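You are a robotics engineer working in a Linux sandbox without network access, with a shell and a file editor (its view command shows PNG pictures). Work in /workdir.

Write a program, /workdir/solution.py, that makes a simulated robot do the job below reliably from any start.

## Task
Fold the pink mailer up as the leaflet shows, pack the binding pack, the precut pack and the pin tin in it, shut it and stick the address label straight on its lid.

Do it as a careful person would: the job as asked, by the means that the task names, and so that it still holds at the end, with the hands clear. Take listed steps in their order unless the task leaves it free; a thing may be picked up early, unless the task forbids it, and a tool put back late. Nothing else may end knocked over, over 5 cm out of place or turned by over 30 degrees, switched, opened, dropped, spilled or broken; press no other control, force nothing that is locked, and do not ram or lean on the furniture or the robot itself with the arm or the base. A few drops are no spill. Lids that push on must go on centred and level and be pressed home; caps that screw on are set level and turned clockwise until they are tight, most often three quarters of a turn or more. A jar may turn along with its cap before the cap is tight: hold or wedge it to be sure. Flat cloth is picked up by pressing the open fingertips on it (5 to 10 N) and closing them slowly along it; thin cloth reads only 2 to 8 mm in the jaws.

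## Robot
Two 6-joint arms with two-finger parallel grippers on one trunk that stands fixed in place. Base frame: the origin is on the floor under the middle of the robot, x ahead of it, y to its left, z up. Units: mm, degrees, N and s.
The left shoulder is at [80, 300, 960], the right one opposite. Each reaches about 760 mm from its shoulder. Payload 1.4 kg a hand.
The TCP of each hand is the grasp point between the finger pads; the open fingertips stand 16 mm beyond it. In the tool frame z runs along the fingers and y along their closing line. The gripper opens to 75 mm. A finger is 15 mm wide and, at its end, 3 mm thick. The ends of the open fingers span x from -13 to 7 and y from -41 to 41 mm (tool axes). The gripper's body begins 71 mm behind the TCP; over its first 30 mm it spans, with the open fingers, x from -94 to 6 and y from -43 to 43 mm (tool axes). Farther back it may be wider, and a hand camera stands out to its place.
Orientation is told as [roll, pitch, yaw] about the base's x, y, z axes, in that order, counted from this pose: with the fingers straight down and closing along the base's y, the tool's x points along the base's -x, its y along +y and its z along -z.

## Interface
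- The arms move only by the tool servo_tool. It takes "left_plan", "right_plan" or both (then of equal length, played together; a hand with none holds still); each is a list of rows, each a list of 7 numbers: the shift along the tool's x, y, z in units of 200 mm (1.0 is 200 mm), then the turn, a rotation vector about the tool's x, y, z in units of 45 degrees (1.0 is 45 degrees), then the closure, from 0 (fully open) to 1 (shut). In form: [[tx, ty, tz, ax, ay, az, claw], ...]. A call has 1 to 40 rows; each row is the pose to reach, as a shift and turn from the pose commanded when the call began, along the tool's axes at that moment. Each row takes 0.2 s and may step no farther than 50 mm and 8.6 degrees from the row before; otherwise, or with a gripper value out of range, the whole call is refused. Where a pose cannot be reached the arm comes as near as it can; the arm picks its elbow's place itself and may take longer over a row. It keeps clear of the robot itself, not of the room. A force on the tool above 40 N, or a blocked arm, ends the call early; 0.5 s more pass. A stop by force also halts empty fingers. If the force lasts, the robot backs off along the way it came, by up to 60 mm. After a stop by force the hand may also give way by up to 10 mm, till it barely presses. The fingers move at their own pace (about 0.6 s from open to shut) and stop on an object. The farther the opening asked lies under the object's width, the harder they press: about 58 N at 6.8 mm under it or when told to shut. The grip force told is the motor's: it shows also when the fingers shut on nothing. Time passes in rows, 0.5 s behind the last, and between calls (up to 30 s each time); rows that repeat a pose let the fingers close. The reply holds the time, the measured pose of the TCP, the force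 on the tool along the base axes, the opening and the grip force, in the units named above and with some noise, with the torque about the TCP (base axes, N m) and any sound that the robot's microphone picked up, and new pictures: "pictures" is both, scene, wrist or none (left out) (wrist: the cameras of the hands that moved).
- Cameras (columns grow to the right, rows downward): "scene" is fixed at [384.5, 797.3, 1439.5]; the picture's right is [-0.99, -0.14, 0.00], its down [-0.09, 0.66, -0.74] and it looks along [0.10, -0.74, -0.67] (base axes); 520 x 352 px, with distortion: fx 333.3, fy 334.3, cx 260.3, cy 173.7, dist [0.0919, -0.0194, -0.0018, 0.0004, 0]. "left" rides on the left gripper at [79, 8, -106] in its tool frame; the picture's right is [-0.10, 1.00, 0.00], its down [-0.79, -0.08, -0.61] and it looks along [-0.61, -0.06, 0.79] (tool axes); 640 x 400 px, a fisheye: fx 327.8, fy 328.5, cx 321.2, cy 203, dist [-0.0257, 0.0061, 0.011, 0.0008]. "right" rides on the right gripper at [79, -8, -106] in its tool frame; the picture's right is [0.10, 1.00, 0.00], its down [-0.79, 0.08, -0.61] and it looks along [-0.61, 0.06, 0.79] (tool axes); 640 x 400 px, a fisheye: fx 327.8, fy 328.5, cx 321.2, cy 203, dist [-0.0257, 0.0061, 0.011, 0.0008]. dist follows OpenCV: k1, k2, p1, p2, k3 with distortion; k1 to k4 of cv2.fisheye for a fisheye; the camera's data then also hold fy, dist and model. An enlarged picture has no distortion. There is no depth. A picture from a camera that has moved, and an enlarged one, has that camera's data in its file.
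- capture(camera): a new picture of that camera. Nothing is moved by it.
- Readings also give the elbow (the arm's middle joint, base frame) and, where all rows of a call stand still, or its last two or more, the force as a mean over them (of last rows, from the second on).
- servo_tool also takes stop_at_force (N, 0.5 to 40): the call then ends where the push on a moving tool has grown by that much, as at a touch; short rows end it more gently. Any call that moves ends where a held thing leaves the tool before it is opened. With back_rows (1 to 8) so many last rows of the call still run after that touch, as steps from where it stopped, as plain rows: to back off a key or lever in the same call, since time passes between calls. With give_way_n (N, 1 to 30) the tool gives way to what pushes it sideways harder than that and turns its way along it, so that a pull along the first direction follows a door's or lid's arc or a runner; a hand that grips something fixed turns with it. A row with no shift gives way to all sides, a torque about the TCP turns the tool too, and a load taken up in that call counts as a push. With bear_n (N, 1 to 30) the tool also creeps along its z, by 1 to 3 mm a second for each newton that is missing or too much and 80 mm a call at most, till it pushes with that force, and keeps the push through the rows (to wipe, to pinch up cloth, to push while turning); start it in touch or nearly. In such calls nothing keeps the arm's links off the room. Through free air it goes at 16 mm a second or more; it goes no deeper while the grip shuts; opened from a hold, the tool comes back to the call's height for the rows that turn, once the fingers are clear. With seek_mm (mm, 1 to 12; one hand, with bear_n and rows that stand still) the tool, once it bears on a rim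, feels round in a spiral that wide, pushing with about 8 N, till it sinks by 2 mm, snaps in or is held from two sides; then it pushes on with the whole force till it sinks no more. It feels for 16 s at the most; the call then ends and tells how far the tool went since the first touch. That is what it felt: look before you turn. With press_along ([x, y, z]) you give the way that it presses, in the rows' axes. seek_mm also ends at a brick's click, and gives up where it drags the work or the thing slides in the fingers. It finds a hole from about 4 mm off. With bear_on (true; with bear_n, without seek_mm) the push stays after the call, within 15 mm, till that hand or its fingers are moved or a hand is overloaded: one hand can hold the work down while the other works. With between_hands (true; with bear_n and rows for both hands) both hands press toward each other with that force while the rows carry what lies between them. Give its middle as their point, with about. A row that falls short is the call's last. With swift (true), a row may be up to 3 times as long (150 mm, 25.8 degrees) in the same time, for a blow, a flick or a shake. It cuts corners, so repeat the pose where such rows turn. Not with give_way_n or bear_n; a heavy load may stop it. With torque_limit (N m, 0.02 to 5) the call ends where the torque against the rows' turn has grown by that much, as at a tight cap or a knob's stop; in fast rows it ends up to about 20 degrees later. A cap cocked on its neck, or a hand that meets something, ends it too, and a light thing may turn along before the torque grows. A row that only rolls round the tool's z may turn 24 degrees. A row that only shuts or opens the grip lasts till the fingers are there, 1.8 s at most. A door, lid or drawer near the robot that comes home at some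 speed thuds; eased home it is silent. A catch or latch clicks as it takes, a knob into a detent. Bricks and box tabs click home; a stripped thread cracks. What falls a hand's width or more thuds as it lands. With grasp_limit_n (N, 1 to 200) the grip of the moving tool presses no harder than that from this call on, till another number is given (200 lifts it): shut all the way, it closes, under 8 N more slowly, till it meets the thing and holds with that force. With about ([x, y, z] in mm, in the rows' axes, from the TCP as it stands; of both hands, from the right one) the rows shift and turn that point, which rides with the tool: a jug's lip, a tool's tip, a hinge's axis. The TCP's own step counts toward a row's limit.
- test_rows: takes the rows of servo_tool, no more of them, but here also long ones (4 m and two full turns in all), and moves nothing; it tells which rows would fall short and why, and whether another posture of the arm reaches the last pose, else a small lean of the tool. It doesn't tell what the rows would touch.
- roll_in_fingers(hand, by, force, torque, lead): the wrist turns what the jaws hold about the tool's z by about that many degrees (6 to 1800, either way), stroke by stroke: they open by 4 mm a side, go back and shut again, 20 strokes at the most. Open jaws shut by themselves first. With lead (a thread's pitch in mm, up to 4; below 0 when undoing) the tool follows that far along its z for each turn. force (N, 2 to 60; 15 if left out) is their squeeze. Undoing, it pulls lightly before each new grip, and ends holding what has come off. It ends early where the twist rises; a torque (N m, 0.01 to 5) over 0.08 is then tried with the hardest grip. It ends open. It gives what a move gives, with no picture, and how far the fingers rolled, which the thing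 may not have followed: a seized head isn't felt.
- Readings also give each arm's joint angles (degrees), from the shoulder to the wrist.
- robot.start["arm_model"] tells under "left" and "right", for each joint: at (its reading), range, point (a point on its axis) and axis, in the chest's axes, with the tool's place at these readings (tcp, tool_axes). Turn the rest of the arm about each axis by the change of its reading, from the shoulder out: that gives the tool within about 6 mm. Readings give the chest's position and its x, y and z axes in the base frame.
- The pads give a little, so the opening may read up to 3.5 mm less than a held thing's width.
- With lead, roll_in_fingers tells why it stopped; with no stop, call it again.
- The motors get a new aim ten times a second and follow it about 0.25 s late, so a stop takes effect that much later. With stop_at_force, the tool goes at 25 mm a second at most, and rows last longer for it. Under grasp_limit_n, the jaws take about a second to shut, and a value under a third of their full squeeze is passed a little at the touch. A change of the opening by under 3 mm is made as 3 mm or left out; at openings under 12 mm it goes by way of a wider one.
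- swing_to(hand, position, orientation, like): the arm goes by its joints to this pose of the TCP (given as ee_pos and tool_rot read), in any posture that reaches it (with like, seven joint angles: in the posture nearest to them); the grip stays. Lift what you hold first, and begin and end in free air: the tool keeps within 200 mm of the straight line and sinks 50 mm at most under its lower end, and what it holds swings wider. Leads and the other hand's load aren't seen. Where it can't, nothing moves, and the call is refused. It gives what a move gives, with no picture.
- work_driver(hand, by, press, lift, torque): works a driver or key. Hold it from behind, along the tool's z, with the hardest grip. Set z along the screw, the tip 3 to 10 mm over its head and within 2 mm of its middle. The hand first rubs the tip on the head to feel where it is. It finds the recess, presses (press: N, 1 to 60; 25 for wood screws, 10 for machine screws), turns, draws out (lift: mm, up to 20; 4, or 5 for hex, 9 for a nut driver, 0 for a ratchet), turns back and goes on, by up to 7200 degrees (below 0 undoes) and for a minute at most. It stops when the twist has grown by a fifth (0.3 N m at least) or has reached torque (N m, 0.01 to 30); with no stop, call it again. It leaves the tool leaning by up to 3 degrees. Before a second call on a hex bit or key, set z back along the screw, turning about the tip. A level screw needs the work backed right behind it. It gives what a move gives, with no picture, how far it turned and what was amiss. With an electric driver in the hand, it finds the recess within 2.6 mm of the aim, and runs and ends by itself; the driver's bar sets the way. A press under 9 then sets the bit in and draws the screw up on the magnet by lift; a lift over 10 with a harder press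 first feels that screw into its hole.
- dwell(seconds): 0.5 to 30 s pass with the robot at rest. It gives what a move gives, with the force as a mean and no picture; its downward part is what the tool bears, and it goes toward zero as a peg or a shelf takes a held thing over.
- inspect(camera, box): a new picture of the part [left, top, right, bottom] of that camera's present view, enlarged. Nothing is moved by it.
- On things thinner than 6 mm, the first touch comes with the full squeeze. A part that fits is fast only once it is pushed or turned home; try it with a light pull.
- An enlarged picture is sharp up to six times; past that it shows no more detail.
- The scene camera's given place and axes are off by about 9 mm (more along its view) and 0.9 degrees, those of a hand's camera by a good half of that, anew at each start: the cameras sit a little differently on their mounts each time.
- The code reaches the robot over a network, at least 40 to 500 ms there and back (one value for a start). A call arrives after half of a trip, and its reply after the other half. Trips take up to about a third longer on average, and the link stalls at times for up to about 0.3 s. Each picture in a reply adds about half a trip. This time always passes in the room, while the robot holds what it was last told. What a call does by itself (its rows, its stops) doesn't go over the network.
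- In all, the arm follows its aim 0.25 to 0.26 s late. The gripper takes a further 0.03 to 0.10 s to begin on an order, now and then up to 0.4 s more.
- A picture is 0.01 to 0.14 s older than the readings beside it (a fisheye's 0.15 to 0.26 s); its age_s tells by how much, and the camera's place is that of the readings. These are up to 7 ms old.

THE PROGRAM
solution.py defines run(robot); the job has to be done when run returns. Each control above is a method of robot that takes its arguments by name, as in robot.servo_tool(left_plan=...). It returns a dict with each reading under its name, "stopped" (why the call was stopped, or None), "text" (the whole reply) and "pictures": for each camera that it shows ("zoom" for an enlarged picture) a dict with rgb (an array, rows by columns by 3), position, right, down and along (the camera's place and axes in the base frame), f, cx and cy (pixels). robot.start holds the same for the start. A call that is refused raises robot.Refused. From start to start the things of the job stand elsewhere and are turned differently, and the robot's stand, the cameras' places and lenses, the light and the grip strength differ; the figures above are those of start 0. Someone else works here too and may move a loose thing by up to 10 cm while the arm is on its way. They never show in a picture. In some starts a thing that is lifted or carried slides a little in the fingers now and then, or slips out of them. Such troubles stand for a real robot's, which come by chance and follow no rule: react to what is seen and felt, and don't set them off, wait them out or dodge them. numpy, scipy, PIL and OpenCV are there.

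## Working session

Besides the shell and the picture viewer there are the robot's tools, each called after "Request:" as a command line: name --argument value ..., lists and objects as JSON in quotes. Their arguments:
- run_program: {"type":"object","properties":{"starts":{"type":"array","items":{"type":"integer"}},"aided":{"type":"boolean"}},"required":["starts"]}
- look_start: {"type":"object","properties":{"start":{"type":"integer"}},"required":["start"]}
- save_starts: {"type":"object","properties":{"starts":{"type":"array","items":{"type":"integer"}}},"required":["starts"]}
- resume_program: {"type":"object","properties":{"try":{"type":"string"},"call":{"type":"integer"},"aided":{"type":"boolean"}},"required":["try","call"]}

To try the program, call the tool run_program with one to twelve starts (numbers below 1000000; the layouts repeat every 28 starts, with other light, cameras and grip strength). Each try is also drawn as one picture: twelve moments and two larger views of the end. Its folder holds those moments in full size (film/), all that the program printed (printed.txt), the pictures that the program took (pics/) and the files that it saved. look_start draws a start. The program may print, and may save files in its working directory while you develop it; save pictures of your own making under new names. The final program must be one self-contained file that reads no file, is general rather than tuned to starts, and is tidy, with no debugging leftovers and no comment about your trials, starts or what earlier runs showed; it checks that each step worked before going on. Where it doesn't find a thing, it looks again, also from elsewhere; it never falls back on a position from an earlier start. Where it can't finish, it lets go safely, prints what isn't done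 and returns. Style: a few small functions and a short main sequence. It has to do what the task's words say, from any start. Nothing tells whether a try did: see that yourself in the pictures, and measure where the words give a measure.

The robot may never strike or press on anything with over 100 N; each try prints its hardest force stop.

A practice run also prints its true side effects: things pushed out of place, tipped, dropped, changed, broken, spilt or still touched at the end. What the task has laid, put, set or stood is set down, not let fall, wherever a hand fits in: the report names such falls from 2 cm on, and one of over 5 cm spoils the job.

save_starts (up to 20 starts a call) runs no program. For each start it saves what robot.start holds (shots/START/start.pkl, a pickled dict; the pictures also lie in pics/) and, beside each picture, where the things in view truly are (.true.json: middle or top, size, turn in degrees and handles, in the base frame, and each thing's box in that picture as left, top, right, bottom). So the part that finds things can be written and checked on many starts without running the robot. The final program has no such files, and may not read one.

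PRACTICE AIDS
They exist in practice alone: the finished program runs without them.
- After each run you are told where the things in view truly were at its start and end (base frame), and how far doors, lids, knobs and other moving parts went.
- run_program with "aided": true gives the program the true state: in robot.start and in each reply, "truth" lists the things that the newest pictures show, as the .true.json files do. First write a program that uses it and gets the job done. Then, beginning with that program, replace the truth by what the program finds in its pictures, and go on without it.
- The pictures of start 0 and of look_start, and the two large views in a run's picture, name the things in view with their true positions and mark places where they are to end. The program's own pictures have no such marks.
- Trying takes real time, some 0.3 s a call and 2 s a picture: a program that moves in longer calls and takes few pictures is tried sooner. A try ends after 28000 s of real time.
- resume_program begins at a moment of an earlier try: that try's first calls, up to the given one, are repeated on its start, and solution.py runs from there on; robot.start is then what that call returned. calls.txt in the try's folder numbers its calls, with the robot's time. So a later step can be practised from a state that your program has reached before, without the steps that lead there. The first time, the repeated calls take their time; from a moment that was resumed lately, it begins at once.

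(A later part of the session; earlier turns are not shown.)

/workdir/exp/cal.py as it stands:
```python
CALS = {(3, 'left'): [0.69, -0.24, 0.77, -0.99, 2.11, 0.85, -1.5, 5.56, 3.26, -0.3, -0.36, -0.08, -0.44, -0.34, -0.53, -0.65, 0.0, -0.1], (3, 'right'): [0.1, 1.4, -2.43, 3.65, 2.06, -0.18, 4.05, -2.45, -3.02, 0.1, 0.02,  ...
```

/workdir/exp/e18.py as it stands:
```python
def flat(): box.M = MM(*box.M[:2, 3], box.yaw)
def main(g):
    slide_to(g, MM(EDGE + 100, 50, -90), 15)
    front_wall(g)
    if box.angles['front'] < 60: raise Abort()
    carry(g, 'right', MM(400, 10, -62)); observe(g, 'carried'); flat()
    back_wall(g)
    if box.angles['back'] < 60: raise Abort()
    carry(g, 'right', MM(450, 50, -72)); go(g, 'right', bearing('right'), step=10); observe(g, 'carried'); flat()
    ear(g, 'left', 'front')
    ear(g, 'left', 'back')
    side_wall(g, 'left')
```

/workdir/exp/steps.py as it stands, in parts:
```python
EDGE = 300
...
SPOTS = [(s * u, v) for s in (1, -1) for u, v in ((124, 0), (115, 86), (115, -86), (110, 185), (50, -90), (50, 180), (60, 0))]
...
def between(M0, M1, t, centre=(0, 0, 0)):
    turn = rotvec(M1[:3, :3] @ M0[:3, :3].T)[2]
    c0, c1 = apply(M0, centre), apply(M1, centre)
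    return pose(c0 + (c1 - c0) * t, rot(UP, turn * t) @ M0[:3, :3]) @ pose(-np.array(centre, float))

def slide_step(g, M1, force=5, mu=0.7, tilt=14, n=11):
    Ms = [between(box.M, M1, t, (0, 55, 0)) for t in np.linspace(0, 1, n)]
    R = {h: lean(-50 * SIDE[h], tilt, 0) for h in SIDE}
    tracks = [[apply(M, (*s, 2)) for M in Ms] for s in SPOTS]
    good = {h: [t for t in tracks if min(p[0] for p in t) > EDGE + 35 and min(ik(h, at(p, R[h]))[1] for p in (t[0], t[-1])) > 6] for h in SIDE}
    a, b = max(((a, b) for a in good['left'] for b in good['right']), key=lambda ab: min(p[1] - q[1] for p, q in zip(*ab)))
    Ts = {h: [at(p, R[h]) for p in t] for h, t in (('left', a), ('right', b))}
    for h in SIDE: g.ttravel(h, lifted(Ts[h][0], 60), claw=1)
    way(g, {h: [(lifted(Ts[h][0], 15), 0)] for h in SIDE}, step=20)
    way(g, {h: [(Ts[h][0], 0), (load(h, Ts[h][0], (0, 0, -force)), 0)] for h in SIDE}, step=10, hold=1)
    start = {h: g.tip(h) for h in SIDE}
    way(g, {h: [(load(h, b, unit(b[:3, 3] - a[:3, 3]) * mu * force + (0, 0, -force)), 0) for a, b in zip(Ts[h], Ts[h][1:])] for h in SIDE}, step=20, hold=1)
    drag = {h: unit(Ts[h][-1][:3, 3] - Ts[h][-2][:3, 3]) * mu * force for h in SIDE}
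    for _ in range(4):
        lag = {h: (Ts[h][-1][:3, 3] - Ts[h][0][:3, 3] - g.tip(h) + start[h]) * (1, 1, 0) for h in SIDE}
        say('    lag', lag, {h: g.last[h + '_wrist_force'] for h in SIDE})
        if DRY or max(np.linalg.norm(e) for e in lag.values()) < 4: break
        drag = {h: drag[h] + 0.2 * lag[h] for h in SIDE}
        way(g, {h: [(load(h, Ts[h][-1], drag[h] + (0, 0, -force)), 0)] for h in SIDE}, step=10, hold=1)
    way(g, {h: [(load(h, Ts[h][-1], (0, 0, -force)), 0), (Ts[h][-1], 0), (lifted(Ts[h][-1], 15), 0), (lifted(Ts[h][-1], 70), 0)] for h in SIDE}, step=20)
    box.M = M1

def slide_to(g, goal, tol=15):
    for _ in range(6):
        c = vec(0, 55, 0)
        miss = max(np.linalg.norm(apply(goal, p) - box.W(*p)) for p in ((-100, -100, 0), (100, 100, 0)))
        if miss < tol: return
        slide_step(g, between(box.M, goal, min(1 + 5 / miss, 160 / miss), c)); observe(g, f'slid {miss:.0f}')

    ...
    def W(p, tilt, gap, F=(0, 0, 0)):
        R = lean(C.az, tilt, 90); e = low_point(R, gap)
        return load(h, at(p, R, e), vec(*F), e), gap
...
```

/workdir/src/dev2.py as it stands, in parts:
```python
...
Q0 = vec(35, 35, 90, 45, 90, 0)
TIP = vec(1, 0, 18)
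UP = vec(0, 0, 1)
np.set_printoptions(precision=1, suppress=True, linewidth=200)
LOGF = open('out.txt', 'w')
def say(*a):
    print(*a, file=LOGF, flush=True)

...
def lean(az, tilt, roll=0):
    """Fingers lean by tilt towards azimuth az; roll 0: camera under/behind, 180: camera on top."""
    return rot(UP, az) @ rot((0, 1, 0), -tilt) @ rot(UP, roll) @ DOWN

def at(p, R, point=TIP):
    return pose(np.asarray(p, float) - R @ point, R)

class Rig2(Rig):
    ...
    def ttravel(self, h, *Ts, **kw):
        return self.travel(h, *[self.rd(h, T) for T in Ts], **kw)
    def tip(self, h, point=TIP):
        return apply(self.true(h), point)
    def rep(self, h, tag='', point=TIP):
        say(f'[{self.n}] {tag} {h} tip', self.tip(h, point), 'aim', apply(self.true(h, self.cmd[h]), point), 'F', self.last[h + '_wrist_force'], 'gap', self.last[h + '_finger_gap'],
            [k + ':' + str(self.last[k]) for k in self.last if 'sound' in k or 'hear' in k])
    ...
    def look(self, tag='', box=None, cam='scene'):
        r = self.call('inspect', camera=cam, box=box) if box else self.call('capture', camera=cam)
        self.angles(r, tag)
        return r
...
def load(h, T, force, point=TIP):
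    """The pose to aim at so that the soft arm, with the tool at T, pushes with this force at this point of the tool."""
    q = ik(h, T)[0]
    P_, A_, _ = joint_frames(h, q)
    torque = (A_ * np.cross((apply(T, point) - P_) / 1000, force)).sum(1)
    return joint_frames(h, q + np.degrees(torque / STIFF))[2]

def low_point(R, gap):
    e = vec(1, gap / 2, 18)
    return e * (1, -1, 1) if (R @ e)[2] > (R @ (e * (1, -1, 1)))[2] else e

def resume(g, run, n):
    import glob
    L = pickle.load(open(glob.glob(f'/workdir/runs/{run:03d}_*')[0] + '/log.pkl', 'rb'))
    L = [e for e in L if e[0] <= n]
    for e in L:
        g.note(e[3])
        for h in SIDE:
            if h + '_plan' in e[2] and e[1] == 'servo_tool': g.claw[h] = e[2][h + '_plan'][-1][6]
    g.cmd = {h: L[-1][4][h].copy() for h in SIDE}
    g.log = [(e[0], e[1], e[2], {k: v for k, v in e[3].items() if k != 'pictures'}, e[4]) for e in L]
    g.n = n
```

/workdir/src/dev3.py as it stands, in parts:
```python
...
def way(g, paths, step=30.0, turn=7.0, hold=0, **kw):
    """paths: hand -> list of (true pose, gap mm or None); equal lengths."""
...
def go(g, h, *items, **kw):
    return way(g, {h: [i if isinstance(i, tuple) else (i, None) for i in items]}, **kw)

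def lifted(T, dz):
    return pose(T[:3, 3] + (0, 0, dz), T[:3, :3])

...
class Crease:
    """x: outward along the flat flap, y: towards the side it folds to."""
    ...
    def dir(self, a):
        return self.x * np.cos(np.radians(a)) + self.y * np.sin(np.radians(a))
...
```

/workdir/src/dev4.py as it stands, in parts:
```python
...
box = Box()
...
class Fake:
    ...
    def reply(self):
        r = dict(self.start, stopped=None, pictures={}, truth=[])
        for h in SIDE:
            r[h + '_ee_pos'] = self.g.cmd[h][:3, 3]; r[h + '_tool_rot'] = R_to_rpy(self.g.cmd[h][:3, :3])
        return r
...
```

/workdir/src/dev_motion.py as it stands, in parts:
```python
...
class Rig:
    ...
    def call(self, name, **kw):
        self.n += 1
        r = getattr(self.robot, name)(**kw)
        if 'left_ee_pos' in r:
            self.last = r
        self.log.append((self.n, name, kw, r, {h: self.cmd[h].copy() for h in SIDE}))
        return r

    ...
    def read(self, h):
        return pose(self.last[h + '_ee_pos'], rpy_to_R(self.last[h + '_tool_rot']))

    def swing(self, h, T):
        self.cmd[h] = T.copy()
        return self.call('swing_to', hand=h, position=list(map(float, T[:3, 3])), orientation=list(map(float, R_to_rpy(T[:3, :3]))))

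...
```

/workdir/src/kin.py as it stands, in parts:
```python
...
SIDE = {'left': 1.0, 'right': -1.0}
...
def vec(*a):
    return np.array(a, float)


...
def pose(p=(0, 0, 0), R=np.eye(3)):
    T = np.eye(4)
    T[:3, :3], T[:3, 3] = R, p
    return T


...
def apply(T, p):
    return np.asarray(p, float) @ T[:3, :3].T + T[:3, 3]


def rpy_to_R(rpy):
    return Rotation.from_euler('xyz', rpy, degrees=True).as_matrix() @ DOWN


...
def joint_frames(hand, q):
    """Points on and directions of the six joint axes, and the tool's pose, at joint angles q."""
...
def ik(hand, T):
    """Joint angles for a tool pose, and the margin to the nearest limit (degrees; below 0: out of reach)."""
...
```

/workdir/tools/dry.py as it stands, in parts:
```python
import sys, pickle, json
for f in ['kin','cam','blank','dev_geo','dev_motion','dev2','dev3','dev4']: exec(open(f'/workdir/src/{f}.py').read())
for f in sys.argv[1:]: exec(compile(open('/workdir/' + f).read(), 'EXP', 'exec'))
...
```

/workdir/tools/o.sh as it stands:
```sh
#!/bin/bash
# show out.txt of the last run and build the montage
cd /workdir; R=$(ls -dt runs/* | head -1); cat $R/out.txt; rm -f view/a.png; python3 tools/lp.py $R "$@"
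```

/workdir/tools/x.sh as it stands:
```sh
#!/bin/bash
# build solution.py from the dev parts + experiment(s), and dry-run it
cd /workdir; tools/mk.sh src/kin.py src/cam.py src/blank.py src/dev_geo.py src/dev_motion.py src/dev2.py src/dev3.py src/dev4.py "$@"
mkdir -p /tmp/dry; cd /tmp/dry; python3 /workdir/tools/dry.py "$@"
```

```bash
cd /workdir && cat $(ls -dt runs/* | head -1)/out.txt | sed 's/  */ /g; s/\[ /[/g; s/ \]/]/g'
```

```text
2 cmd [15. 0.] tip [3.5 0.2] card [3. 0.] F [-2.6, -0.5, 3.9] | cmd [15. 0.] tip [4.7 -0.1] card [3. 0.] F [-2.5, 0.0, 3.6]
2 cmd [30. 0.] tip [21.5 1.] card [20. 1.] F [-2.4, -0.1, 3.5] | cmd [30. 0.] tip [23.1 1.3] card [20. 1.] F [-2.7, -1.8, 3.4]
2 cmd [45. 0.] tip [37.6 0.4] card [36. 0.] F [-2.7, -0.3, 4.6] | cmd [45. 0.] tip [38.9 1.9] card [36. 0.] F [-4.6, -1.5, 3.9]
2 cmd [30. 0.] tip [36.5 -1.2] card [36. 0.] F [-0.9, 0.5, 6.0] | cmd [30. 0.] tip [36.8 3.7] card [36. 0.] F [-3.8, -3.1, 6.6]
2 cmd [15. 0.] tip [36. -1.6] card [36. 0.] F [2.7, -0.1, 6.4] | cmd [15. 0.] tip [36. 3.8] card [36. 0.] F [3.2, -0.4, 5.6]
2 cmd [0. 0.] tip [30.8 -1.8] card [32.2 0.8] F [2.4, 0.5, 6.7] | cmd [0. 0.] tip [27.8 4.6] card [27.8 0.8] F [3.5, -0.4, 4.9]
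2 cmd [-15. 0.] tip [23.1 -2.] card [24.2 0.8] F [4.1, 1.3, 7.0] | cmd [-15. 0.] tip [17.7 5.] card [19.8 0.8] F [3.7, 0.0, 4.8]
2 cmd [-30. 0.] tip [10.3 -1.5] card [13.3 1.7] F [3.6, 2.0, 5.6] | cmd [-30. 0.] tip [2.4 6.5] card [4.7 1.7] F [2.9, 0.3, 5.3]
2 cmd [-30. -15.] tip [4.2 -6.1] card [7.3 -1.3] F [0.8, 2.2, 4.8] | cmd [-30. -15.] tip [-1.7 1.5] card [-1.3 -1.3] F [1.0, 2.5, 5.9]
2 cmd [-30. -30.] tip [-4.6 -17.3] card [-1.8 -10.2] F [0.9, 3.0, 5.7] | cmd [-30. -30.] tip [-5.7 -8.6] card [-6.2 -10.2] F [1.4, 1.1, 6.0]
2 cmd [-30. -45.] tip [-13.3 -28.9] card [-11.2 -18.9] F [-1.2, 4.1, 4.8] | cmd [-30. -45.] tip [-6.9 -19.] card [-6.8 -18.8] F [2.0, 2.9, 4.3]
2 cmd [-30. -60.] tip [-24.2 -41.2] card [-23.7 -28.8] F [-0.5, 3.3, 3.9] | cmd [-30. -60.] tip [-6.5 -29.5] card [-6.4 -27.8] F [0.9, 2.9, 6.1]
2 cmd [-30. -45.] tip [-23.8 -40.] card [-23.7 -28.8] F [0.9, 0.2, 6.2] | cmd [-30. -45.] tip [-8.2 -27.3] card [-6.4 -27.8] F [0.2, -0.1, 5.3]
2 cmd [-30. -30.] tip [-23.6 -38.3] card [-23.7 -28.8] F [-2.5, 0.1, 6.1] | cmd [-30. -30.] tip [-8.8 -25.7] card [-6.4 -27.8] F [-1.9, -3.7, 5.6]
2 cmd [-30. -15.] tip [-21.5 -29.1] card [-20.3 -20.8] F [0.6, -3.3, 5.5] | cmd [-30. -15.] tip [-13. -17.1] card [-11.7 -20.5] F [-0.3, -2.6, 3.8]
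2 cmd [-30. 0.] tip [-19.9 -14.9] card [-19.2 -7.9] F [0.7, -2.6, 5.5] | cmd [-30. 0.] tip [-17.5 -3.1] card [-14.8 -7.8] F [-0.3, -2.3, 4.1]
2 cmd [-30. 15.] tip [-18.4 -0.6] card [-17. 6.] F [1.8, -2.3, 3.5] | cmd [-30. 15.] tip [-20.2 10.9] card [-17. 6.] F [1.5, -0.7, 3.8]
2 cmd [-15. 15.] tip [-16.4 1.6] card [-14.8 7.8] F [-1.7, -1.3, 4.7] | cmd [-45. 15.] tip [-23.2 13.2] card [-19.2 7.8] F [3.9, 0.1, 4.4]
2 cmd [0. 15.] tip [-9.6 6.5] card [-10.4 13.2] F [-2.5, -0.1, 3.7] | cmd [-60. 15.] tip [-32.8 18.6] card [-27.7 13.5] F [1.4, -2.8, 6.1]
2 cmd [15. 15.] tip [2.1 9.6] card [0.3 15.2] F [-3.2, -1.1, 3.1] | cmd [-75. 15.] tip [-46.3 24.1] card [-38.5 17.6] F [2.1, 0.4, 5.1]
2 cmd [30. 15.] tip [16.3 9.1] card [10.8 15.4] F [-3.8, -0.1, 3.6] | cmd [-90. 15.] tip [-59.7 28.] card [-49.3 21.7] F [2.4, -0.1, 4.3]
2 cmd [26. 15.] tip [16.8 9.1] card [12.9 14.7] F [-0.7, -1.0, 7.0] | cmd [-94. 15.] tip [-61. 28.8] card [-51.5 22.1] F [4.6, 0.6, 5.1]
2 cmd [22. 15.] tip [16.8 9.] card [11.9 14.7] F [0.1, -1.3, 5.8] | cmd [-98. 15.] tip [-63.4 29.3] card [-52.5 22.1] F [4.4, 0.3, 3.8]
2 cmd [18. 15.] tip [16.7 8.9] card [11.9 15.] F [-0.7, -1.0, 5.2] | cmd [-102. 15.] tip [-68.3 30.6] card [-56.6 23.4] F [5.1, 0.5, 5.2]
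2 cmd [14. 15.] tip [16.5 8.8] card [11.9 15.] F [0.5, -0.8, 5.7] | cmd [-106. 15.] tip [-69.8 31.] card [-56.6 23.4] F [4.9, 0.1, 5.9]
2 cmd [10. 15.] tip [15.9 8.5] card [13. 14.5] F [1.2, -0.6, 5.7] | cmd [-110. 15.] tip [-75.6 32.3] card [-63.9 25.3] F [4.4, 0.3, 4.4]
2 cmd [6. 15.] tip [15.6 8.1] card [12. 14.5] F [1.3, -1.8, 4.5] | cmd [-114. 15.] tip [-78.1 32.9] card [-64.9 25.3] F [3.7, 0.7, 3.5]
cmd-read [1.5 3.5 10.8]
cmd-read [-0.3 3.1 21.7]
[35] done [376, 110, 741] -107 tilt 0 
```

```bash
cd /workdir
python3 - <<'E'
s=open('exp/steps.py').read()
a=s.index('def slide_step'); b=s.index('def slide_to')
s=s[:a]+'''def slide_step(g, M1):
    n = int(max(np.linalg.norm(apply(M1, p) - box.W(*p)) for p in ((-130, 0, 0), (130, 0, 0))) / 30) + 2
    Ms = [between(box.M, M1, t, (0, 55, 0)) for t in np.linspace(0, 1, n)]
    R = {h: lean(-40 * SIDE[h], 13, 0) for h in SIDE}
    kw = dict(bear_n=2, press_along=[float(v) for v in R['left'].T @ -UP])
    tracks = [[apply(M, (*s, 0)) for M in Ms] for s in SPOTS]
    good = {h: [t for t in tracks if min(p[0] for p in t) > EDGE + 35 and min(ik(h, at(p, R[h]))[1] for p in (t[0], t[-1])) > 12] for h in SIDE}
    a, b = max(((a, b) for a in good['left'] for b in good['right']), key=lambda ab: min(p[1] - q[1] for p, q in zip(*ab)))
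    track = {'left': a, 'right': b}
    p = {h: track[h][0].copy() for h in SIDE}
    for h in SIDE: g.ttravel(h, at(p[h] + 60 * UP, R[h]), claw=1)
    way(g, {h: [(at(p[h] + 15 * UP, R[h]), 0), (at(p[h], R[h]), 0)] for h in SIDE}, step=15)
    way(g, {h: [(at(p[h], R[h]), 0)] for h in SIDE}, hold=5, **kw)
    offset = {h: g.tip(h) - p[h] for h in SIDE}
    for k in range(1, n + 6):
        lag = {h: (track[h][min(k, n - 1)] + offset[h] - g.tip(h)) * (1, 1, 0) for h in SIDE}
        if k >= n and max(np.linalg.norm(e) for e in lag.values()) < 3: break
        p = {h: p[h] + lag[h] * min(1, 45 / np.linalg.norm(lag[h])) for h in SIDE}
        way(g, {h: [(at(p[h], R[h]), 0)] for h in SIDE}, step=6, hold=1, **kw)
    say('   calls', k, n, lag)
    way(g, {h: [(at(track[h][-1] + 5 * UP, R[h]), 0), (at(track[h][-1] + 70 * UP, R[h]), 0)] for h in SIDE}, step=15)
    for h in SIDE: g.swing(h, lifted(g.cmd[h], 10))
    box.M = M1

'''+s[b:]
s=s.replace("min(1 + 5 / miss, 160 / miss)","min(1.08, 200 / miss)")
open('exp/steps.py','w').write(s)
E
sed -i 's/EDGE + 100, 50, -90), 15/EDGE + 95, 50, -90), 12/' exp/e18.py; tools/x.sh exp/steps.py exp/e18.py | grep '!!\|UNR'
```

```text
   !! [15] line [4, 60] arms 17
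   !! [16] line [4, 61] arms 15
```

Request:
run_program --starts '[19]' --aided true

```text
start 19: the program ran to its end; ended at 191 s after 108 calls; force stops 0; side effects: none; picture: runs/032_start19/film.png
truly, at the start (base frame, mm): pink mailer middle [411.0, 90.0, 741.0], turned -89.0 degrees; binding pack middle [485.0, -311.0, 748.0], turned 176.0 degrees; pink mailer inside top [415.0, 90.0, 742.0], turned -89.0 degrees; precut pack middle [427.0, 412.0, 748.0], turned -58.0 degrees; pin tin middle [625.0, 305.0, 748.0], turned 48.0 degrees; address label middle [595.0, -123.0, 815.0], turned -109.0 degrees; pink mailer left front ear middle [321.0, 205.0, 741.0], turned to -0.0 degrees (shut 90.0, open 0.0); pink mailer right front ear middle [324.0, -28.0, 741.0], turned to -0.0 degrees (shut 90.0, open 0.0); pink mailer left outer wall middle [409.0, 214.0, 741.0], turned to -0.0 degrees (shut 90.0, open 0.0); pink mailer left wall top middle [409.0, 247.0, 741.0], turned to 0.0 degrees (shut 90.0, open 0.0); pink mailer right wall top middle [413.0, -68.0, 741.0], turned to 0.0 degrees (shut 90.0, open 0.0); pink mailer right inner wall middle [413.0, -101.0, 741.0], turned to 0.0 degrees (shut 90.0, open 0.0); pink mailer front wall middle [321.0, 88.0, 741.0], turned to 0.0 degrees (shut 90.0, open 0.0); pink mailer right outer wall middle [412.0, -35.0, 741.0], turned to -0.0 degrees (shut 90.0, open 0.0); pink mailer left inner wall middle [408.0, 280.0, 741.0], turned to 0.0 degrees (shut 90.0, open 0.0); pink mailer left back ear middle [497.0, 208.0, 741.0], turned to 0.0 degrees (shut 90.0, open 0.0)
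truly, at the end (base frame, mm): pink mailer middle [389.0, 55.0, 741.0], turned -82.0 degrees; binding pack middle [485.0, -311.0, 748.0], turned 176.0 degrees; pink mailer inside top [393.0, 56.0, 742.0], turned -82.0 degrees; precut pack middle [427.0, 412.0, 748.0], turned -58.0 degrees; pin tin middle [625.0, 305.0, 748.0], turned 48.0 degrees; address label middle [595.0, -123.0, 815.0], turned -109.0 degrees; pink mailer right front ear middle [318.0, -73.0, 741.0], turned to 0.0 degrees (shut 90.0, open 0.0); pink mailer front wall middle [301.0, 43.0, 741.0], turned to 0.1 degrees (shut 90.0, open 0.0); pink mailer right outer wall middle [406.0, -68.0, 741.0], turned to 0.0 degrees (shut 90.0, open 0.0); pink mailer right wall top middle [410.0, -101.0, 741.0], turned to 0.1 degrees (shut 90.0, open 0.0); pink mailer left outer wall middle [372.0, 178.0, 741.0], turned to 0.0 degrees (shut 90.0, open 0.0); pink mailer left back ear middle [460.0, 183.0, 741.0], turned to 0.0 degrees (shut 90.0, open 0.0); pink mailer back wall middle [478.0, 67.0, 741.0], turned to -0.0 degrees (shut 90.0, open 0.0); pink mailer right inner wall middle [415.0, -134.0, 741.0], turned to -0.0 degrees (shut 90.0, open 0.0); pink mailer left wall top middle [367.0, 211.0, 741.0], turned to 0.1 degrees (shut 90.0, open 0.0); pink mailer right back ear middle [492.0, -49.0, 741.0], turned to 0.1 degrees (shut 90.0, open 0.0)
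truly, parts that move: pink mailer left front ear turns from 90 (shut) to 0 (open) degrees: -0 at the start, -0 to -0 on the way, -0 at the end; pink mailer right front ear turns from 90 (shut) to 0 (open) degrees: -0 at the start, -0 to -0 on the way, 0 at the end; pink mailer left outer wall turns from 90 (shut) to 0 (open) degrees: -0 at the start, -0 to -0 on the way, 0 at the end; pink mailer left wall top turns from 90 (shut) to 0 (open) degrees: 0 at the start, 0 to 0.1 on the way, 0.1 at the end; pink mailer right wall top turns from 90 (shut) to 0 (open) degrees: 0 at the start, 0 to 0.1 on the way, 0.1 at the end; pink mailer right inner wall turns from 90 (shut) to 0 (open) degrees: 0 at the start, 0 to 0 on the way, -0 at the end; pink mailer front wall turns from 90 (shut) to 0 (open) degrees: 0 at the start, 0 to 0.2 on the way, 0.1 at the end; pink mailer right outer wall turns from 90 (shut) to 0 (open) degrees: -0 at the start, -0 to -0 on the way, 0 at the end
```

```bash
cd /workdir && tools/o.sh 5 0.5
```

```text
   calls 8 3 {'left': array([-10.8,   4.5,  -0. ]), 'right': array([ 0.2,  1.2, -0. ])}
[16] slid 45 [392, 57, 741] -84 tilt 0 
   calls 7 2 {'left': array([-4.1,  5.9, -0. ]), 'right': array([ 2. , -1.6, -0. ])}
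[31] slid 19 [374, 57, 741] -82 tilt 0 
   calls 8 3 {'left': array([-3.9,  1.1, -0. ]), 'right': array([-2. , -1.9, -0. ])}
[47] slid 35 [383, 56, 741] -84 tilt 0 
   calls 7 2 {'left': array([-3.9,  1.2,  0. ]), 'right': array([-2.6, -2.1, -0. ])}
[62] slid 22 [384, 56, 741] -84 tilt 0 
   calls 7 2 {'left': array([-8.3,  3. , -0. ]), 'right': array([-3.7, -3.9, -0. ])}
[77] slid 21 [384, 57, 741] -84 tilt 0 
   calls 7 2 {'left': array([-6.2,  2.5,  0. ]), 'right': array([-3.9, -3.8, -0. ])}
[92] slid 21 [384, 57, 741] -85 tilt 0 
[96] held [384, 57, 741] -85 tilt 0 
[101] peak [389, 55, 741] -82 tilt 0 
[104] free [389, 55, 741] -82 tilt 0 
[106] grip right tip [338.3 -14.2 773.1] aim [338.6 -14.7 772.4] F [0.4, 0.4, 0.1] gap 0.0 []
[108] gripped [389, 55, 741] -82 tilt 0 
ABORT
10 (1470, 400)
```

View /workdir/view/a.png

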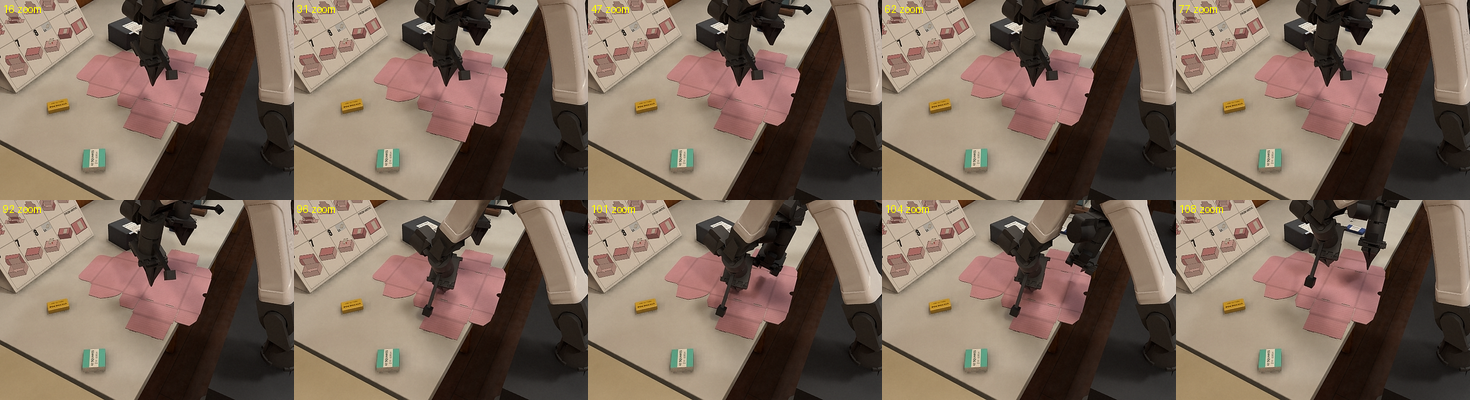

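```bash
cd /workdir && cat > tools/trace.py <<'E'
import sys,pickle,glob
for f in ['kin','cam','blank','dev_geo','dev_motion']: exec(open(f'/workdir/src/{f}.py').read())
exec(open('/workdir/src/dev2.py').read().replace("open('out.txt', 'w')","None"))
run,a,b=map(int,sys.argv[1:4]); hands=sys.argv[4].split(',') if len(sys.argv)>4 else list(SIDE)
pt=vec(*map(float,sys.argv[5].split(','))) if len(sys.argv)>5 else TIP
d=glob.glob(f'/workdir/runs/{run:03d}_*')[0];L=pickle.load(open(d+'/log.pkl','rb'));s=int(d.split('start')[1])
def true(h,T):
    x=np.array(CALS[s,h]);q=ik(h,T)[0];return joint_frames(h,q+x[:6]+x[12:18]*np.radians(q-Q0))[2]
for n,name,kw,r,cmd in L:
    if a<=n<=b and 'left_ee_pos' in r and name!='inspect':
        o=f'{n} {name[:5]} '
        for h in hands:
            T=pose(r[h+'_ee_pos'],rpy_to_R(r[h+'_tool_rot']))
            o+=f"tip {apply(true(h,T),pt)} cmd {apply(true(h,cmd[h]),pt)} F {r[h+'_wrist_force']} g {r[h+'_finger_gap']}| "
        print(' '.join(o.split()).replace('[ ','['))
E
python3 tools/trace.py 32 3 31; python3 tools/trace.py 32 97 100 right 1,37.5,18;  python3 tools/trace.py 32 97 100 right 1,-37.5,18; python3 tools/trace.py 28 75 90 left 1,-37.5,18; cat exp/cal.py
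```

```text
3 servo tip [410.7 213.5 743.4] cmd [408.9 214. 739.9] F [0.8, -0.1, 3.2] g 0.0| tip [413. -33.5 743.4] cmd [413.2 -34. 740. ] F [-2.2, -1.8, 2.3] g 0.0|
4 servo tip [410.6 213.4 743.4] cmd [408.9 214. 739.9] F [-0.6, -0.4, 4.5] g 0.0| tip [412.4 -33.8 741.8] cmd [413.2 -34. 740. ] F [-0.7, 0.2, 4.6] g 0.0|
5 servo tip [409.6 208.4 743.2] cmd [401.4 192.4 739.9] F [1.7, 3.1, 4.3] g 0.0| tip [413.5 -37.1 742. ] cmd [403.4 -55.6 740. ] F [1.5, 3.3, 6.2] g 0.0|
6 servo tip [391.8 174.6 743.8] cmd [387.6 154.2 739.9] F [0.7, 2.9, 4.1] g 0.0| tip [410.3 -67.2 742.4] cmd [382.6 -95.4 739.9] F [2.9, 2.1, 4.6] g 0.0|
7 servo tip [389.5 163. 743.7] cmd [391.5 149.9 739.9] F [-2.1, 2.5, 4.7] g 0.0| tip [401.3 -74.6 742.4] cmd [365.2 -105.2 739.9] F [2.4, 2.7, 4.5] g 0.0|
8 servo tip [390.2 164.5 743.4] cmd [397.7 157.1 739.9] F [-2.9, 1.0, 5.4] g 0.0| tip [398.8 -75.1 742.6] cmd [356.6 -107.5 739.9] F [3.9, 2.5, 4.1] g 0.0|
9 servo tip [390.8 165.6 743.4] cmd [403.2 162.9 739.9] F [-3.0, -0.2, 5.9] g 0.0| tip [397.1 -75.9 742.6] cmd [350.6 -109.4 739.9] F [4.0, 1.9, 5.2] g 0.0|
10 servo tip [401.1 163.7 743.9] cmd [408. 167.5 739.9] F [-3.0, 0.1, 2.0] g 0.0| tip [394. -77. 742.5] cmd [346.3 -110.6 739.9] F [3.9, 1.7, 6.1] g 0.0|
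11 servo tip [406.5 165.8 743.5] cmd [402.7 174. 739.9] F [0.5, -1.8, 7.4] g 0.0| tip [392.6 -78.2 742.7] cmd [345.1 -110.5 739.9] F [3.3, 2.3, 4.4] g 0.0|
12 servo tip [405.9 165.8 743.8] cmd [391.8 178.5 739.9] F [0.9, -1.3, 5.3] g 0.0| tip [392.4 -78.1 742.5] cmd [345.3 -109.3 739.9] F [3.2, 2.2, 4.5] g 0.0|
13 servo tip [391.5 170. 800. ] cmd [393.9 170.8 809.9] F [0.3, 0.4, -0.8] g 0.0| tip [390.8 -78.2 784.8] cmd [393.6 -77.2 810. ] F [-0.5, -0.8, -1.3] g 0.0|
14 swing tip [391.9 169.2 816.9] cmd [394. 170.7 819.5] F [-4.4, 1.9, -0.9] g 0.0| tip [390.7 -78.2 784.7] cmd [393.6 -77.2 810. ] F [-0.8, 0.4, -0.6] g 0.0|
15 swing tip [392. 169.8 817.3] cmd [394. 170.7 819.5] F [-1.6, 0.5, 0.0] g 0.0| tip [393.3 -77. 816.7] cmd [393.5 -77.2 819.4] F [-0.7, -0.6, -1.6] g 0.0|
17 servo tip [377.3 178.5 798.7] cmd [379.1 180.3 799.9] F [2.1, -0.8, -0.6] g 0.0| tip [392.7 -77.4 816.4] cmd [393.5 -77.2 819.4] F [-0.2, -1.0, -0.8] g 0.0|
18 servo tip [377.1 178.5 798.5] cmd [379.1 180.3 799.9] F [0.7, 0.5, -1.0] g 0.0| tip [403.7 -68.2 800. ] cmd [405. -66.3 800. ] F [-2.0, -2.4, 0.1] g 0.0|
19 servo tip [379.8 177.3 743.5] cmd [379.1 180.3 739.9] F [-0.1, 0.1, 2.9] g 0.0| tip [406.4 -66.8 743.5] cmd [405. -66.3 740. ] F [0.1, 0.4, 0.6] g 0.0|
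20 servo tip [380. 177.5 743.4] cmd [379.1 180.3 739.9] F [-1.5, -0.2, 4.7] g 0.0| tip [406.5 -66.6 741.6] cmd [405. -66.3 740. ] F [-0.2, 0.3, 4.4] g 0.0|
21 servo tip [380.5 176.8 743.2] cmd [396.3 173.4 739.9] F [-4.4, 1.4, 4.7] g 0.0| tip [406.3 -66.9 741.4] cmd [394.3 -74.5 739.9] F [-3.2, -1.3, 8.1] g 0.0|
22 servo tip [382.8 176.5 743.1] cmd [413.1 167.2 739.9] F [-3.5, 0.7, 5.7] g 0.0| tip [406.3 -67.4 742.1] cmd [383.6 -82.5 739.9] F [2.5, 1.1, 5.5] g 0.0|
23 servo tip [421. 161.9 745.4] cmd [427.6 161.3 739.9] F [-1.4, 0.1, 0.3] g 0.0| tip [405.4 -68.2 742.4] cmd [373.1 -89.9 739.9] F [4.3, 1.1, 4.3] g 0.0|
24 servo tip [424.4 160.6 743.6] cmd [403.7 170. 739.9] F [0.3, -0.7, 9.0] g 0.0| tip [404.4 -69. 742.6] cmd [363.4 -96.6 739.9] F [5.3, 3.7, 3.2] g 0.0|
25 servo tip [415. 161.9 743.8] cmd [376.5 179.9 739.9] F [2.3, -1.3, 5.5] g 0.0| tip [399.9 -70.6 742.3] cmd [354.7 -102.4 739.9] F [3.8, 2.9, 5.3] g 0.0|
26 servo tip [401.3 164.6 743.9] cmd [358.8 188.6 739.9] F [2.8, -2.9, 5.3] g 0.0| tip [393.7 -73.2 742.6] cmd [350.6 -106.7 739.9] F [3.6, 2.7, 5.3] g 0.0|
27 servo tip [400.6 165.5 744. ] cmd [354.6 194.5 739.9] F [2.6, -3.9, 5.2] g 0.0| tip [393.8 -73.4 742.5] cmd [352.6 -108.3 739.9] F [1.8, 3.2, 5.3] g 0.0|
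28 servo tip [392.6 171.8 789.5] cmd [396.4 173.4 809.9] F [-1.0, -0.2, -0.9] g 0.0| tip [390.6 -74.1 784.6] cmd [394.3 -74.5 810. ] F [-1.2, -0.1, -0.5] g 0.0|
29 swing tip [394.2 171.1 816.8] cmd [396.5 173.4 819.5] F [-1.2, 1.6, -2.2] g 0.0| tip [390.3 -74.1 784.4] cmd [394.3 -74.5 810. ] F [0.9, 0.1, -0.2] g 0.0|
30 swing tip [394.1 171.3 816.5] cmd [396.5 173.4 819.5] F [-0.6, 1.0, -0.9] g 0.0| tip [392.7 -73.2 816.5] cmd [394.2 -74.6 819.4] F [0.4, -0.3, -2.0] g 0.0|
97 servo tip [265.1 -6.1 811.7] cmd [264.5 -8.6 810.9] F [-1.6, -3.2, 0.5] g 74.9|
98 servo tip [263.9 -7.6 734.1] cmd [264.5 -8.6 731.9] F [-0.7, 0.2, 0.3] g 74.9|
99 servo tip [275.6 -6.5 735. ] cmd [286.9 -3.8 735.8] F [-2.6, -0.2, -0.7] g 74.9|
100 servo tip [346.3 -4.1 757.2] cmd [346.8 -3.6 755.3] F [-1.4, -0.8, 1.0] g 30.8|
97 servo tip [338.7 -0.2 825. ] cmd [338.1 -2.2 824. ] F [-1.6, -3.2, 0.5] g 74.9|
98 servo tip [337.5 -1.4 747.1] cmd [338.1 -2.2 744.9] F [-0.7, 0.2, 0.3] g 74.9|
99 servo tip [348.8 -0.2 750.1] cmd [359.6 2.2 753.4] F [-2.6, -0.2, -0.7] g 74.9|
100 servo tip [418. 1.9 778.3] cmd [418.5 2.9 776.3] F [-1.4, -0.8, 1.0] g 30.8|
75 servo tip [282.2 105.7 811.5] cmd [281.1 105.3 810.9] F [-1.3, 1.6, -1.2] g 74.9|
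76 servo tip [281. 104.9 734.8] cmd [281.1 105.4 731.9] F [-0.6, 0.7, 1.2] g 74.9|
78 servo tip [290. 104.9 734.6] cmd [304. 102.3 735.7] F [-2.2, -0.6, 0.7] g 74.9|
80 servo tip [295.7 107.8 765.9] cmd [309.5 104.4 772.8] F [-0.1, 0.0, -2.3] g 62.8|
83 servo tip [309.4 111.2 783.1] cmd [322.6 107.4 785.7] F [-2.0, 0.6, 0.1] g 37.1|
86 servo tip [330.2 112.3 781.1] cmd [343.4 109.1 781.2] F [-5.6, 2.0, 1.0] g 30.4|
89 servo tip [355. 112.6 766.9] cmd [360.3 111.1 763. ] F [-0.7, 0.1, 2.0] g 30.0|

CALS = {(3, 'left'): [0.69, -0.24, 0.77, -0.99, 2.11, 0.85, -1.5, 5.56, 3.26, -0.3, -0.36, -0.08, -0.44, -0.34, -0.53, -0.65, 0.0, -0.1], (3, 'right'): [0.1, 1.4, -2.43, 3.65, 2.06, -0.18, 4.05, -2.45, -3.02, 0.1, 0.02, -0.57, -0.75, 0.18, 0.61, -0.2, -0.37, -0.06], (19, 'left'): [-0.07, -2.62, 4.16, -3.94, -0.95, 1.03, 3.52, 1.72, 2.41, -0.89, 0.8, 0.05, 0.45, -0.51, -1.87, -1.79, -0.32, -0.04], (19, 'right'): [1.87, -1.96, 3.68, -5.39, 2.3, 1.5, -1.77, 1.75, -1.24, -0.13, 0.6, 0.81, 0.67, -1.68, -2.11, -0.53, -0.18, -0.04]}
```

```bash
cd /workdir && cat > exp/e20.py <<'E'
RESUME = (32, 98)
def main(g):
    h = 'right'; C = Crease(box.M, 'front', 55); L = 61.3
    def W(p, tilt, gap, F=(0, 0, 0)):
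        R = lean(C.az, tilt, 90); e = low_point(R, gap)
        return load(h, at(p, R, e), vec(*F), e), gap
    def arc(a):
        tilt, gap = np.interp(a, (0, 60), (10, 18)), np.interp(a, (20, 90), (75, 30))
        e = C.arc(a, L) + 8 * lean(C.az, tilt)[:, 2] if a < 72 else C.arc(a, L - 8)
        return W(e, tilt, gap, -np.interp(a, (0, 60, 100), (3.5, 3, 1.5)) * C.dir(a) + (0.3 + a / 120) * C.dir(a + 90))
    Z = [380, 110, 620, 260]; e = (1, 37.5, 18)
    g.look('', None, h); g.look('', Z, h)
    go(g, h, W(C.p(L, -9), 10, 75, -3 * C.x), step=8, hold=3); g.look('', Z, h); g.rep(h, '', e)
    for a in (0, 4, 8, 12, 16, 24):
        go(g, h, arc(a), hold=3); g.look(str(a), Z, h); g.rep(h, '', e)
E
sed -i 's/Z = \[380, 110, 620, 260\]/Z = [330, 110, 570, 260]/' exp/e20.py; tools/x.sh exp/steps.py exp/e20.py | grep '!!\|UNR'
```

```text
   !! [99] line [13] arms 18
   !! [100] line [15] arms 16
   !! [101] line [15] arms 19
```

Request:
resume_program --try "032_start19" --call 98 --aided true

```text
start 19: the program ran to its end; ended at 154 s after 16 calls; force stops 0; side effects: swap box is still touched; swap box front is still touched; picture: runs/033_start19/film.png
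truly, at the start (base frame, mm): pink mailer middle [411.0, 90.0, 741.0], turned -89.0 degrees; binding pack middle [485.0, -311.0, 748.0], turned 176.0 degrees; pink mailer inside top [415.0, 90.0, 742.0], turned -89.0 degrees; precut pack middle [427.0, 412.0, 748.0], turned -58.0 degrees; pin tin middle [625.0, 305.0, 748.0], turned 48.0 degrees; address label middle [595.0, -123.0, 815.0], turned -109.0 degrees; pink mailer left front ear middle [321.0, 205.0, 741.0], turned to -0.0 degrees (shut 90.0, open 0.0); pink mailer right front ear middle [324.0, -28.0, 741.0], turned to -0.0 degrees (shut 90.0, open 0.0); pink mailer left outer wall middle [409.0, 214.0, 741.0], turned to -0.0 degrees (shut 90.0, open 0.0); pink mailer left wall top middle [409.0, 247.0, 741.0], turned to 0.0 degrees (shut 90.0, open 0.0); pink mailer right wall top middle [413.0, -68.0, 741.0], turned to 0.0 degrees (shut 90.0, open 0.0); pink mailer right inner wall middle [413.0, -101.0, 741.0], turned to 0.0 degrees (shut 90.0, open 0.0); pink mailer front wall middle [321.0, 88.0, 741.0], turned to 0.0 degrees (shut 90.0, open 0.0); pink mailer right outer wall middle [412.0, -35.0, 741.0], turned to -0.0 degrees (shut 90.0, open 0.0); pink mailer left inner wall middle [408.0, 280.0, 741.0], turned to 0.0 degrees (shut 90.0, open 0.0); pink mailer left back ear middle [497.0, 208.0, 741.0], turned to 0.0 degrees (shut 90.0, open 0.0)
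truly, at the end (base frame, mm): pink mailer middle [387.0, 56.0, 741.0], turned -83.0 degrees; binding pack middle [485.0, -311.0, 748.0], turned 176.0 degrees; pink mailer inside top [391.0, 56.0, 742.0], turned -83.0 degrees; precut pack middle [427.0, 412.0, 748.0], turned -58.0 degrees; pin tin middle [625.0, 305.0, 748.0], turned 48.0 degrees; address label middle [595.0, -123.0, 815.0], turned -109.0 degrees; pink mailer front wall middle [299.0, 45.0, 748.0], turned to 14.0 degrees (shut 90.0, open 0.0); pink mailer right front ear middle [315.0, -71.0, 748.0], turned to 0.0 degrees (shut 90.0, open 0.0); pink mailer left back ear middle [460.0, 182.0, 741.0], turned to 0.0 degrees (shut 90.0, open 0.0); pink mailer left outer wall middle [372.0, 179.0, 741.0], turned to 0.0 degrees (shut 90.0, open 0.0); pink mailer back wall middle [476.0, 66.0, 741.0], turned to 0.0 degrees (shut 90.0, open 0.0); pink mailer left wall top middle [368.0, 212.0, 741.0], turned to 0.1 degrees (shut 90.0, open 0.0); pink mailer right outer wall middle [402.0, -68.0, 741.0], turned to 0.0 degrees (shut 90.0, open 0.0); pink mailer left inner wall middle [364.0, 245.0, 741.0], turned to -0.0 degrees (shut 90.0, open 0.0); pink mailer left front ear middle [286.0, 161.0, 748.0], turned to 0.0 degrees (shut 90.0, open 0.0); pink mailer right wall top middle [406.0, -101.0, 741.0], turned to 0.1 degrees (shut 90.0, open 0.0)
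truly, parts that move: pink mailer left front ear turns from 90 (shut) to 0 (open) degrees: -0 at the start, -0 to -0 on the way, 0 at the end; pink mailer right front ear turns from 90 (shut) to 0 (open) degrees: -0 at the start, -0 to -0 on the way, 0 at the end; pink mailer left outer wall turns from 90 (shut) to 0 (open) degrees: -0 at the start, -0 to -0 on the way, 0 at the end; pink mailer left wall top turns from 90 (shut) to 0 (open) degrees: 0 at the start, 0 to 0.1 on the way, 0.1 at the end; pink mailer right wall top turns from 90 (shut) to 0 (open) degrees: 0 at the start, 0 to 0.1 on the way, 0.1 at the end; pink mailer right inner wall turns from 90 (shut) to 0 (open) degrees: 0 at the start, 0 to 0 on the way, -0 at the end; pink mailer front wall turns from 90 (shut) to 0 (open) degrees: 0 at the start, 0 to 14.1 on the way, 14 at the end; pink mailer right outer wall turns from 90 (shut) to 0 (open) degrees: -0 at the start, -0 to -0 on the way, 0 at the end
```

```bash
cd /workdir && tools/o.sh 3 0.8
```

```text
[99]  [([384.0, 57.0, 741.0], -85.0, 0)] {'left wall top': 0.1, 'right wall top': 0.1}
[100]  [([384.0, 57.0, 741.0], -85.0, 0)] {'left wall top': 0.1, 'right wall top': 0.1}
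[102]  [([384.0, 56.0, 741.0], -84.0, 0)] {'front wall': 0.2, 'left wall top': 0.1, 'right wall top': 0.1}
[102]  right tip [275.6  -6.8 734.8] aim [286.9  -3.8 735.8] F [-1.5, 0.1, 0.6] gap 74.9 []
[104] 0 [([385.0, 56.0, 741.0], -84.0, 0)] {'front wall': 1.3, 'left wall top': 0.1, 'right wall top': 0.1}
[104]  right tip [276.7  -7.4 735.8] aim [291.5  -2.8 738.3] F [-3.4, -0.8, 0.7] gap 74.9 []
[106] 4 [([385.0, 56.0, 741.0], -84.0, 0)] {'front wall': 1.4, 'left wall top': 0.1, 'right wall top': 0.1}
[106]  right tip [276.8  -7.3 736.3] aim [291.3  -3.1 742.2] F [-2.9, -0.2, 0.5] gap 74.9 []
[108] 8 [([386.0, 56.0, 741.0], -84.0, 0)] {'front wall': 4.4, 'left wall top': 0.1, 'right wall top': 0.1}
[108]  right tip [277.8  -8.3 739.3] aim [291.3  -3.3 746.1] F [-2.8, -1.1, -1.0] gap 74.9 []
[110] 12 [([386.0, 56.0, 741.0], -84.0, 0)] {'front wall': 6.9, 'left wall top': 0.1, 'right wall top': 0.1}
[110]  right tip [278.3  -8.3 741.8] aim [291.5  -3.6 750. ] F [-1.6, 0.2, -2.3] gap 74.9 []
[112] 16 [([386.0, 56.0, 741.0], -84.0, 0)] {'front wall': 10.1, 'left wall top': 0.1, 'right wall top': 0.1}
[112]  right tip [278.8  -8.5 745.3] aim [292.   -3.8 753.8] F [-0.3, 0.8, -1.4] gap 74.9 []
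[114] 24 [([387.0, 56.0, 741.0], -83.0, 0)] {'front wall': 14.0, 'left wall top': 0.1, 'right wall top': 0.1}
[114]  right tip [280.8 -10.2 752.3] aim [292.2  -4.3 760.7] F [-0.6, 0.1, -2.5] gap 74.9 []
9 (1536, 960)
```

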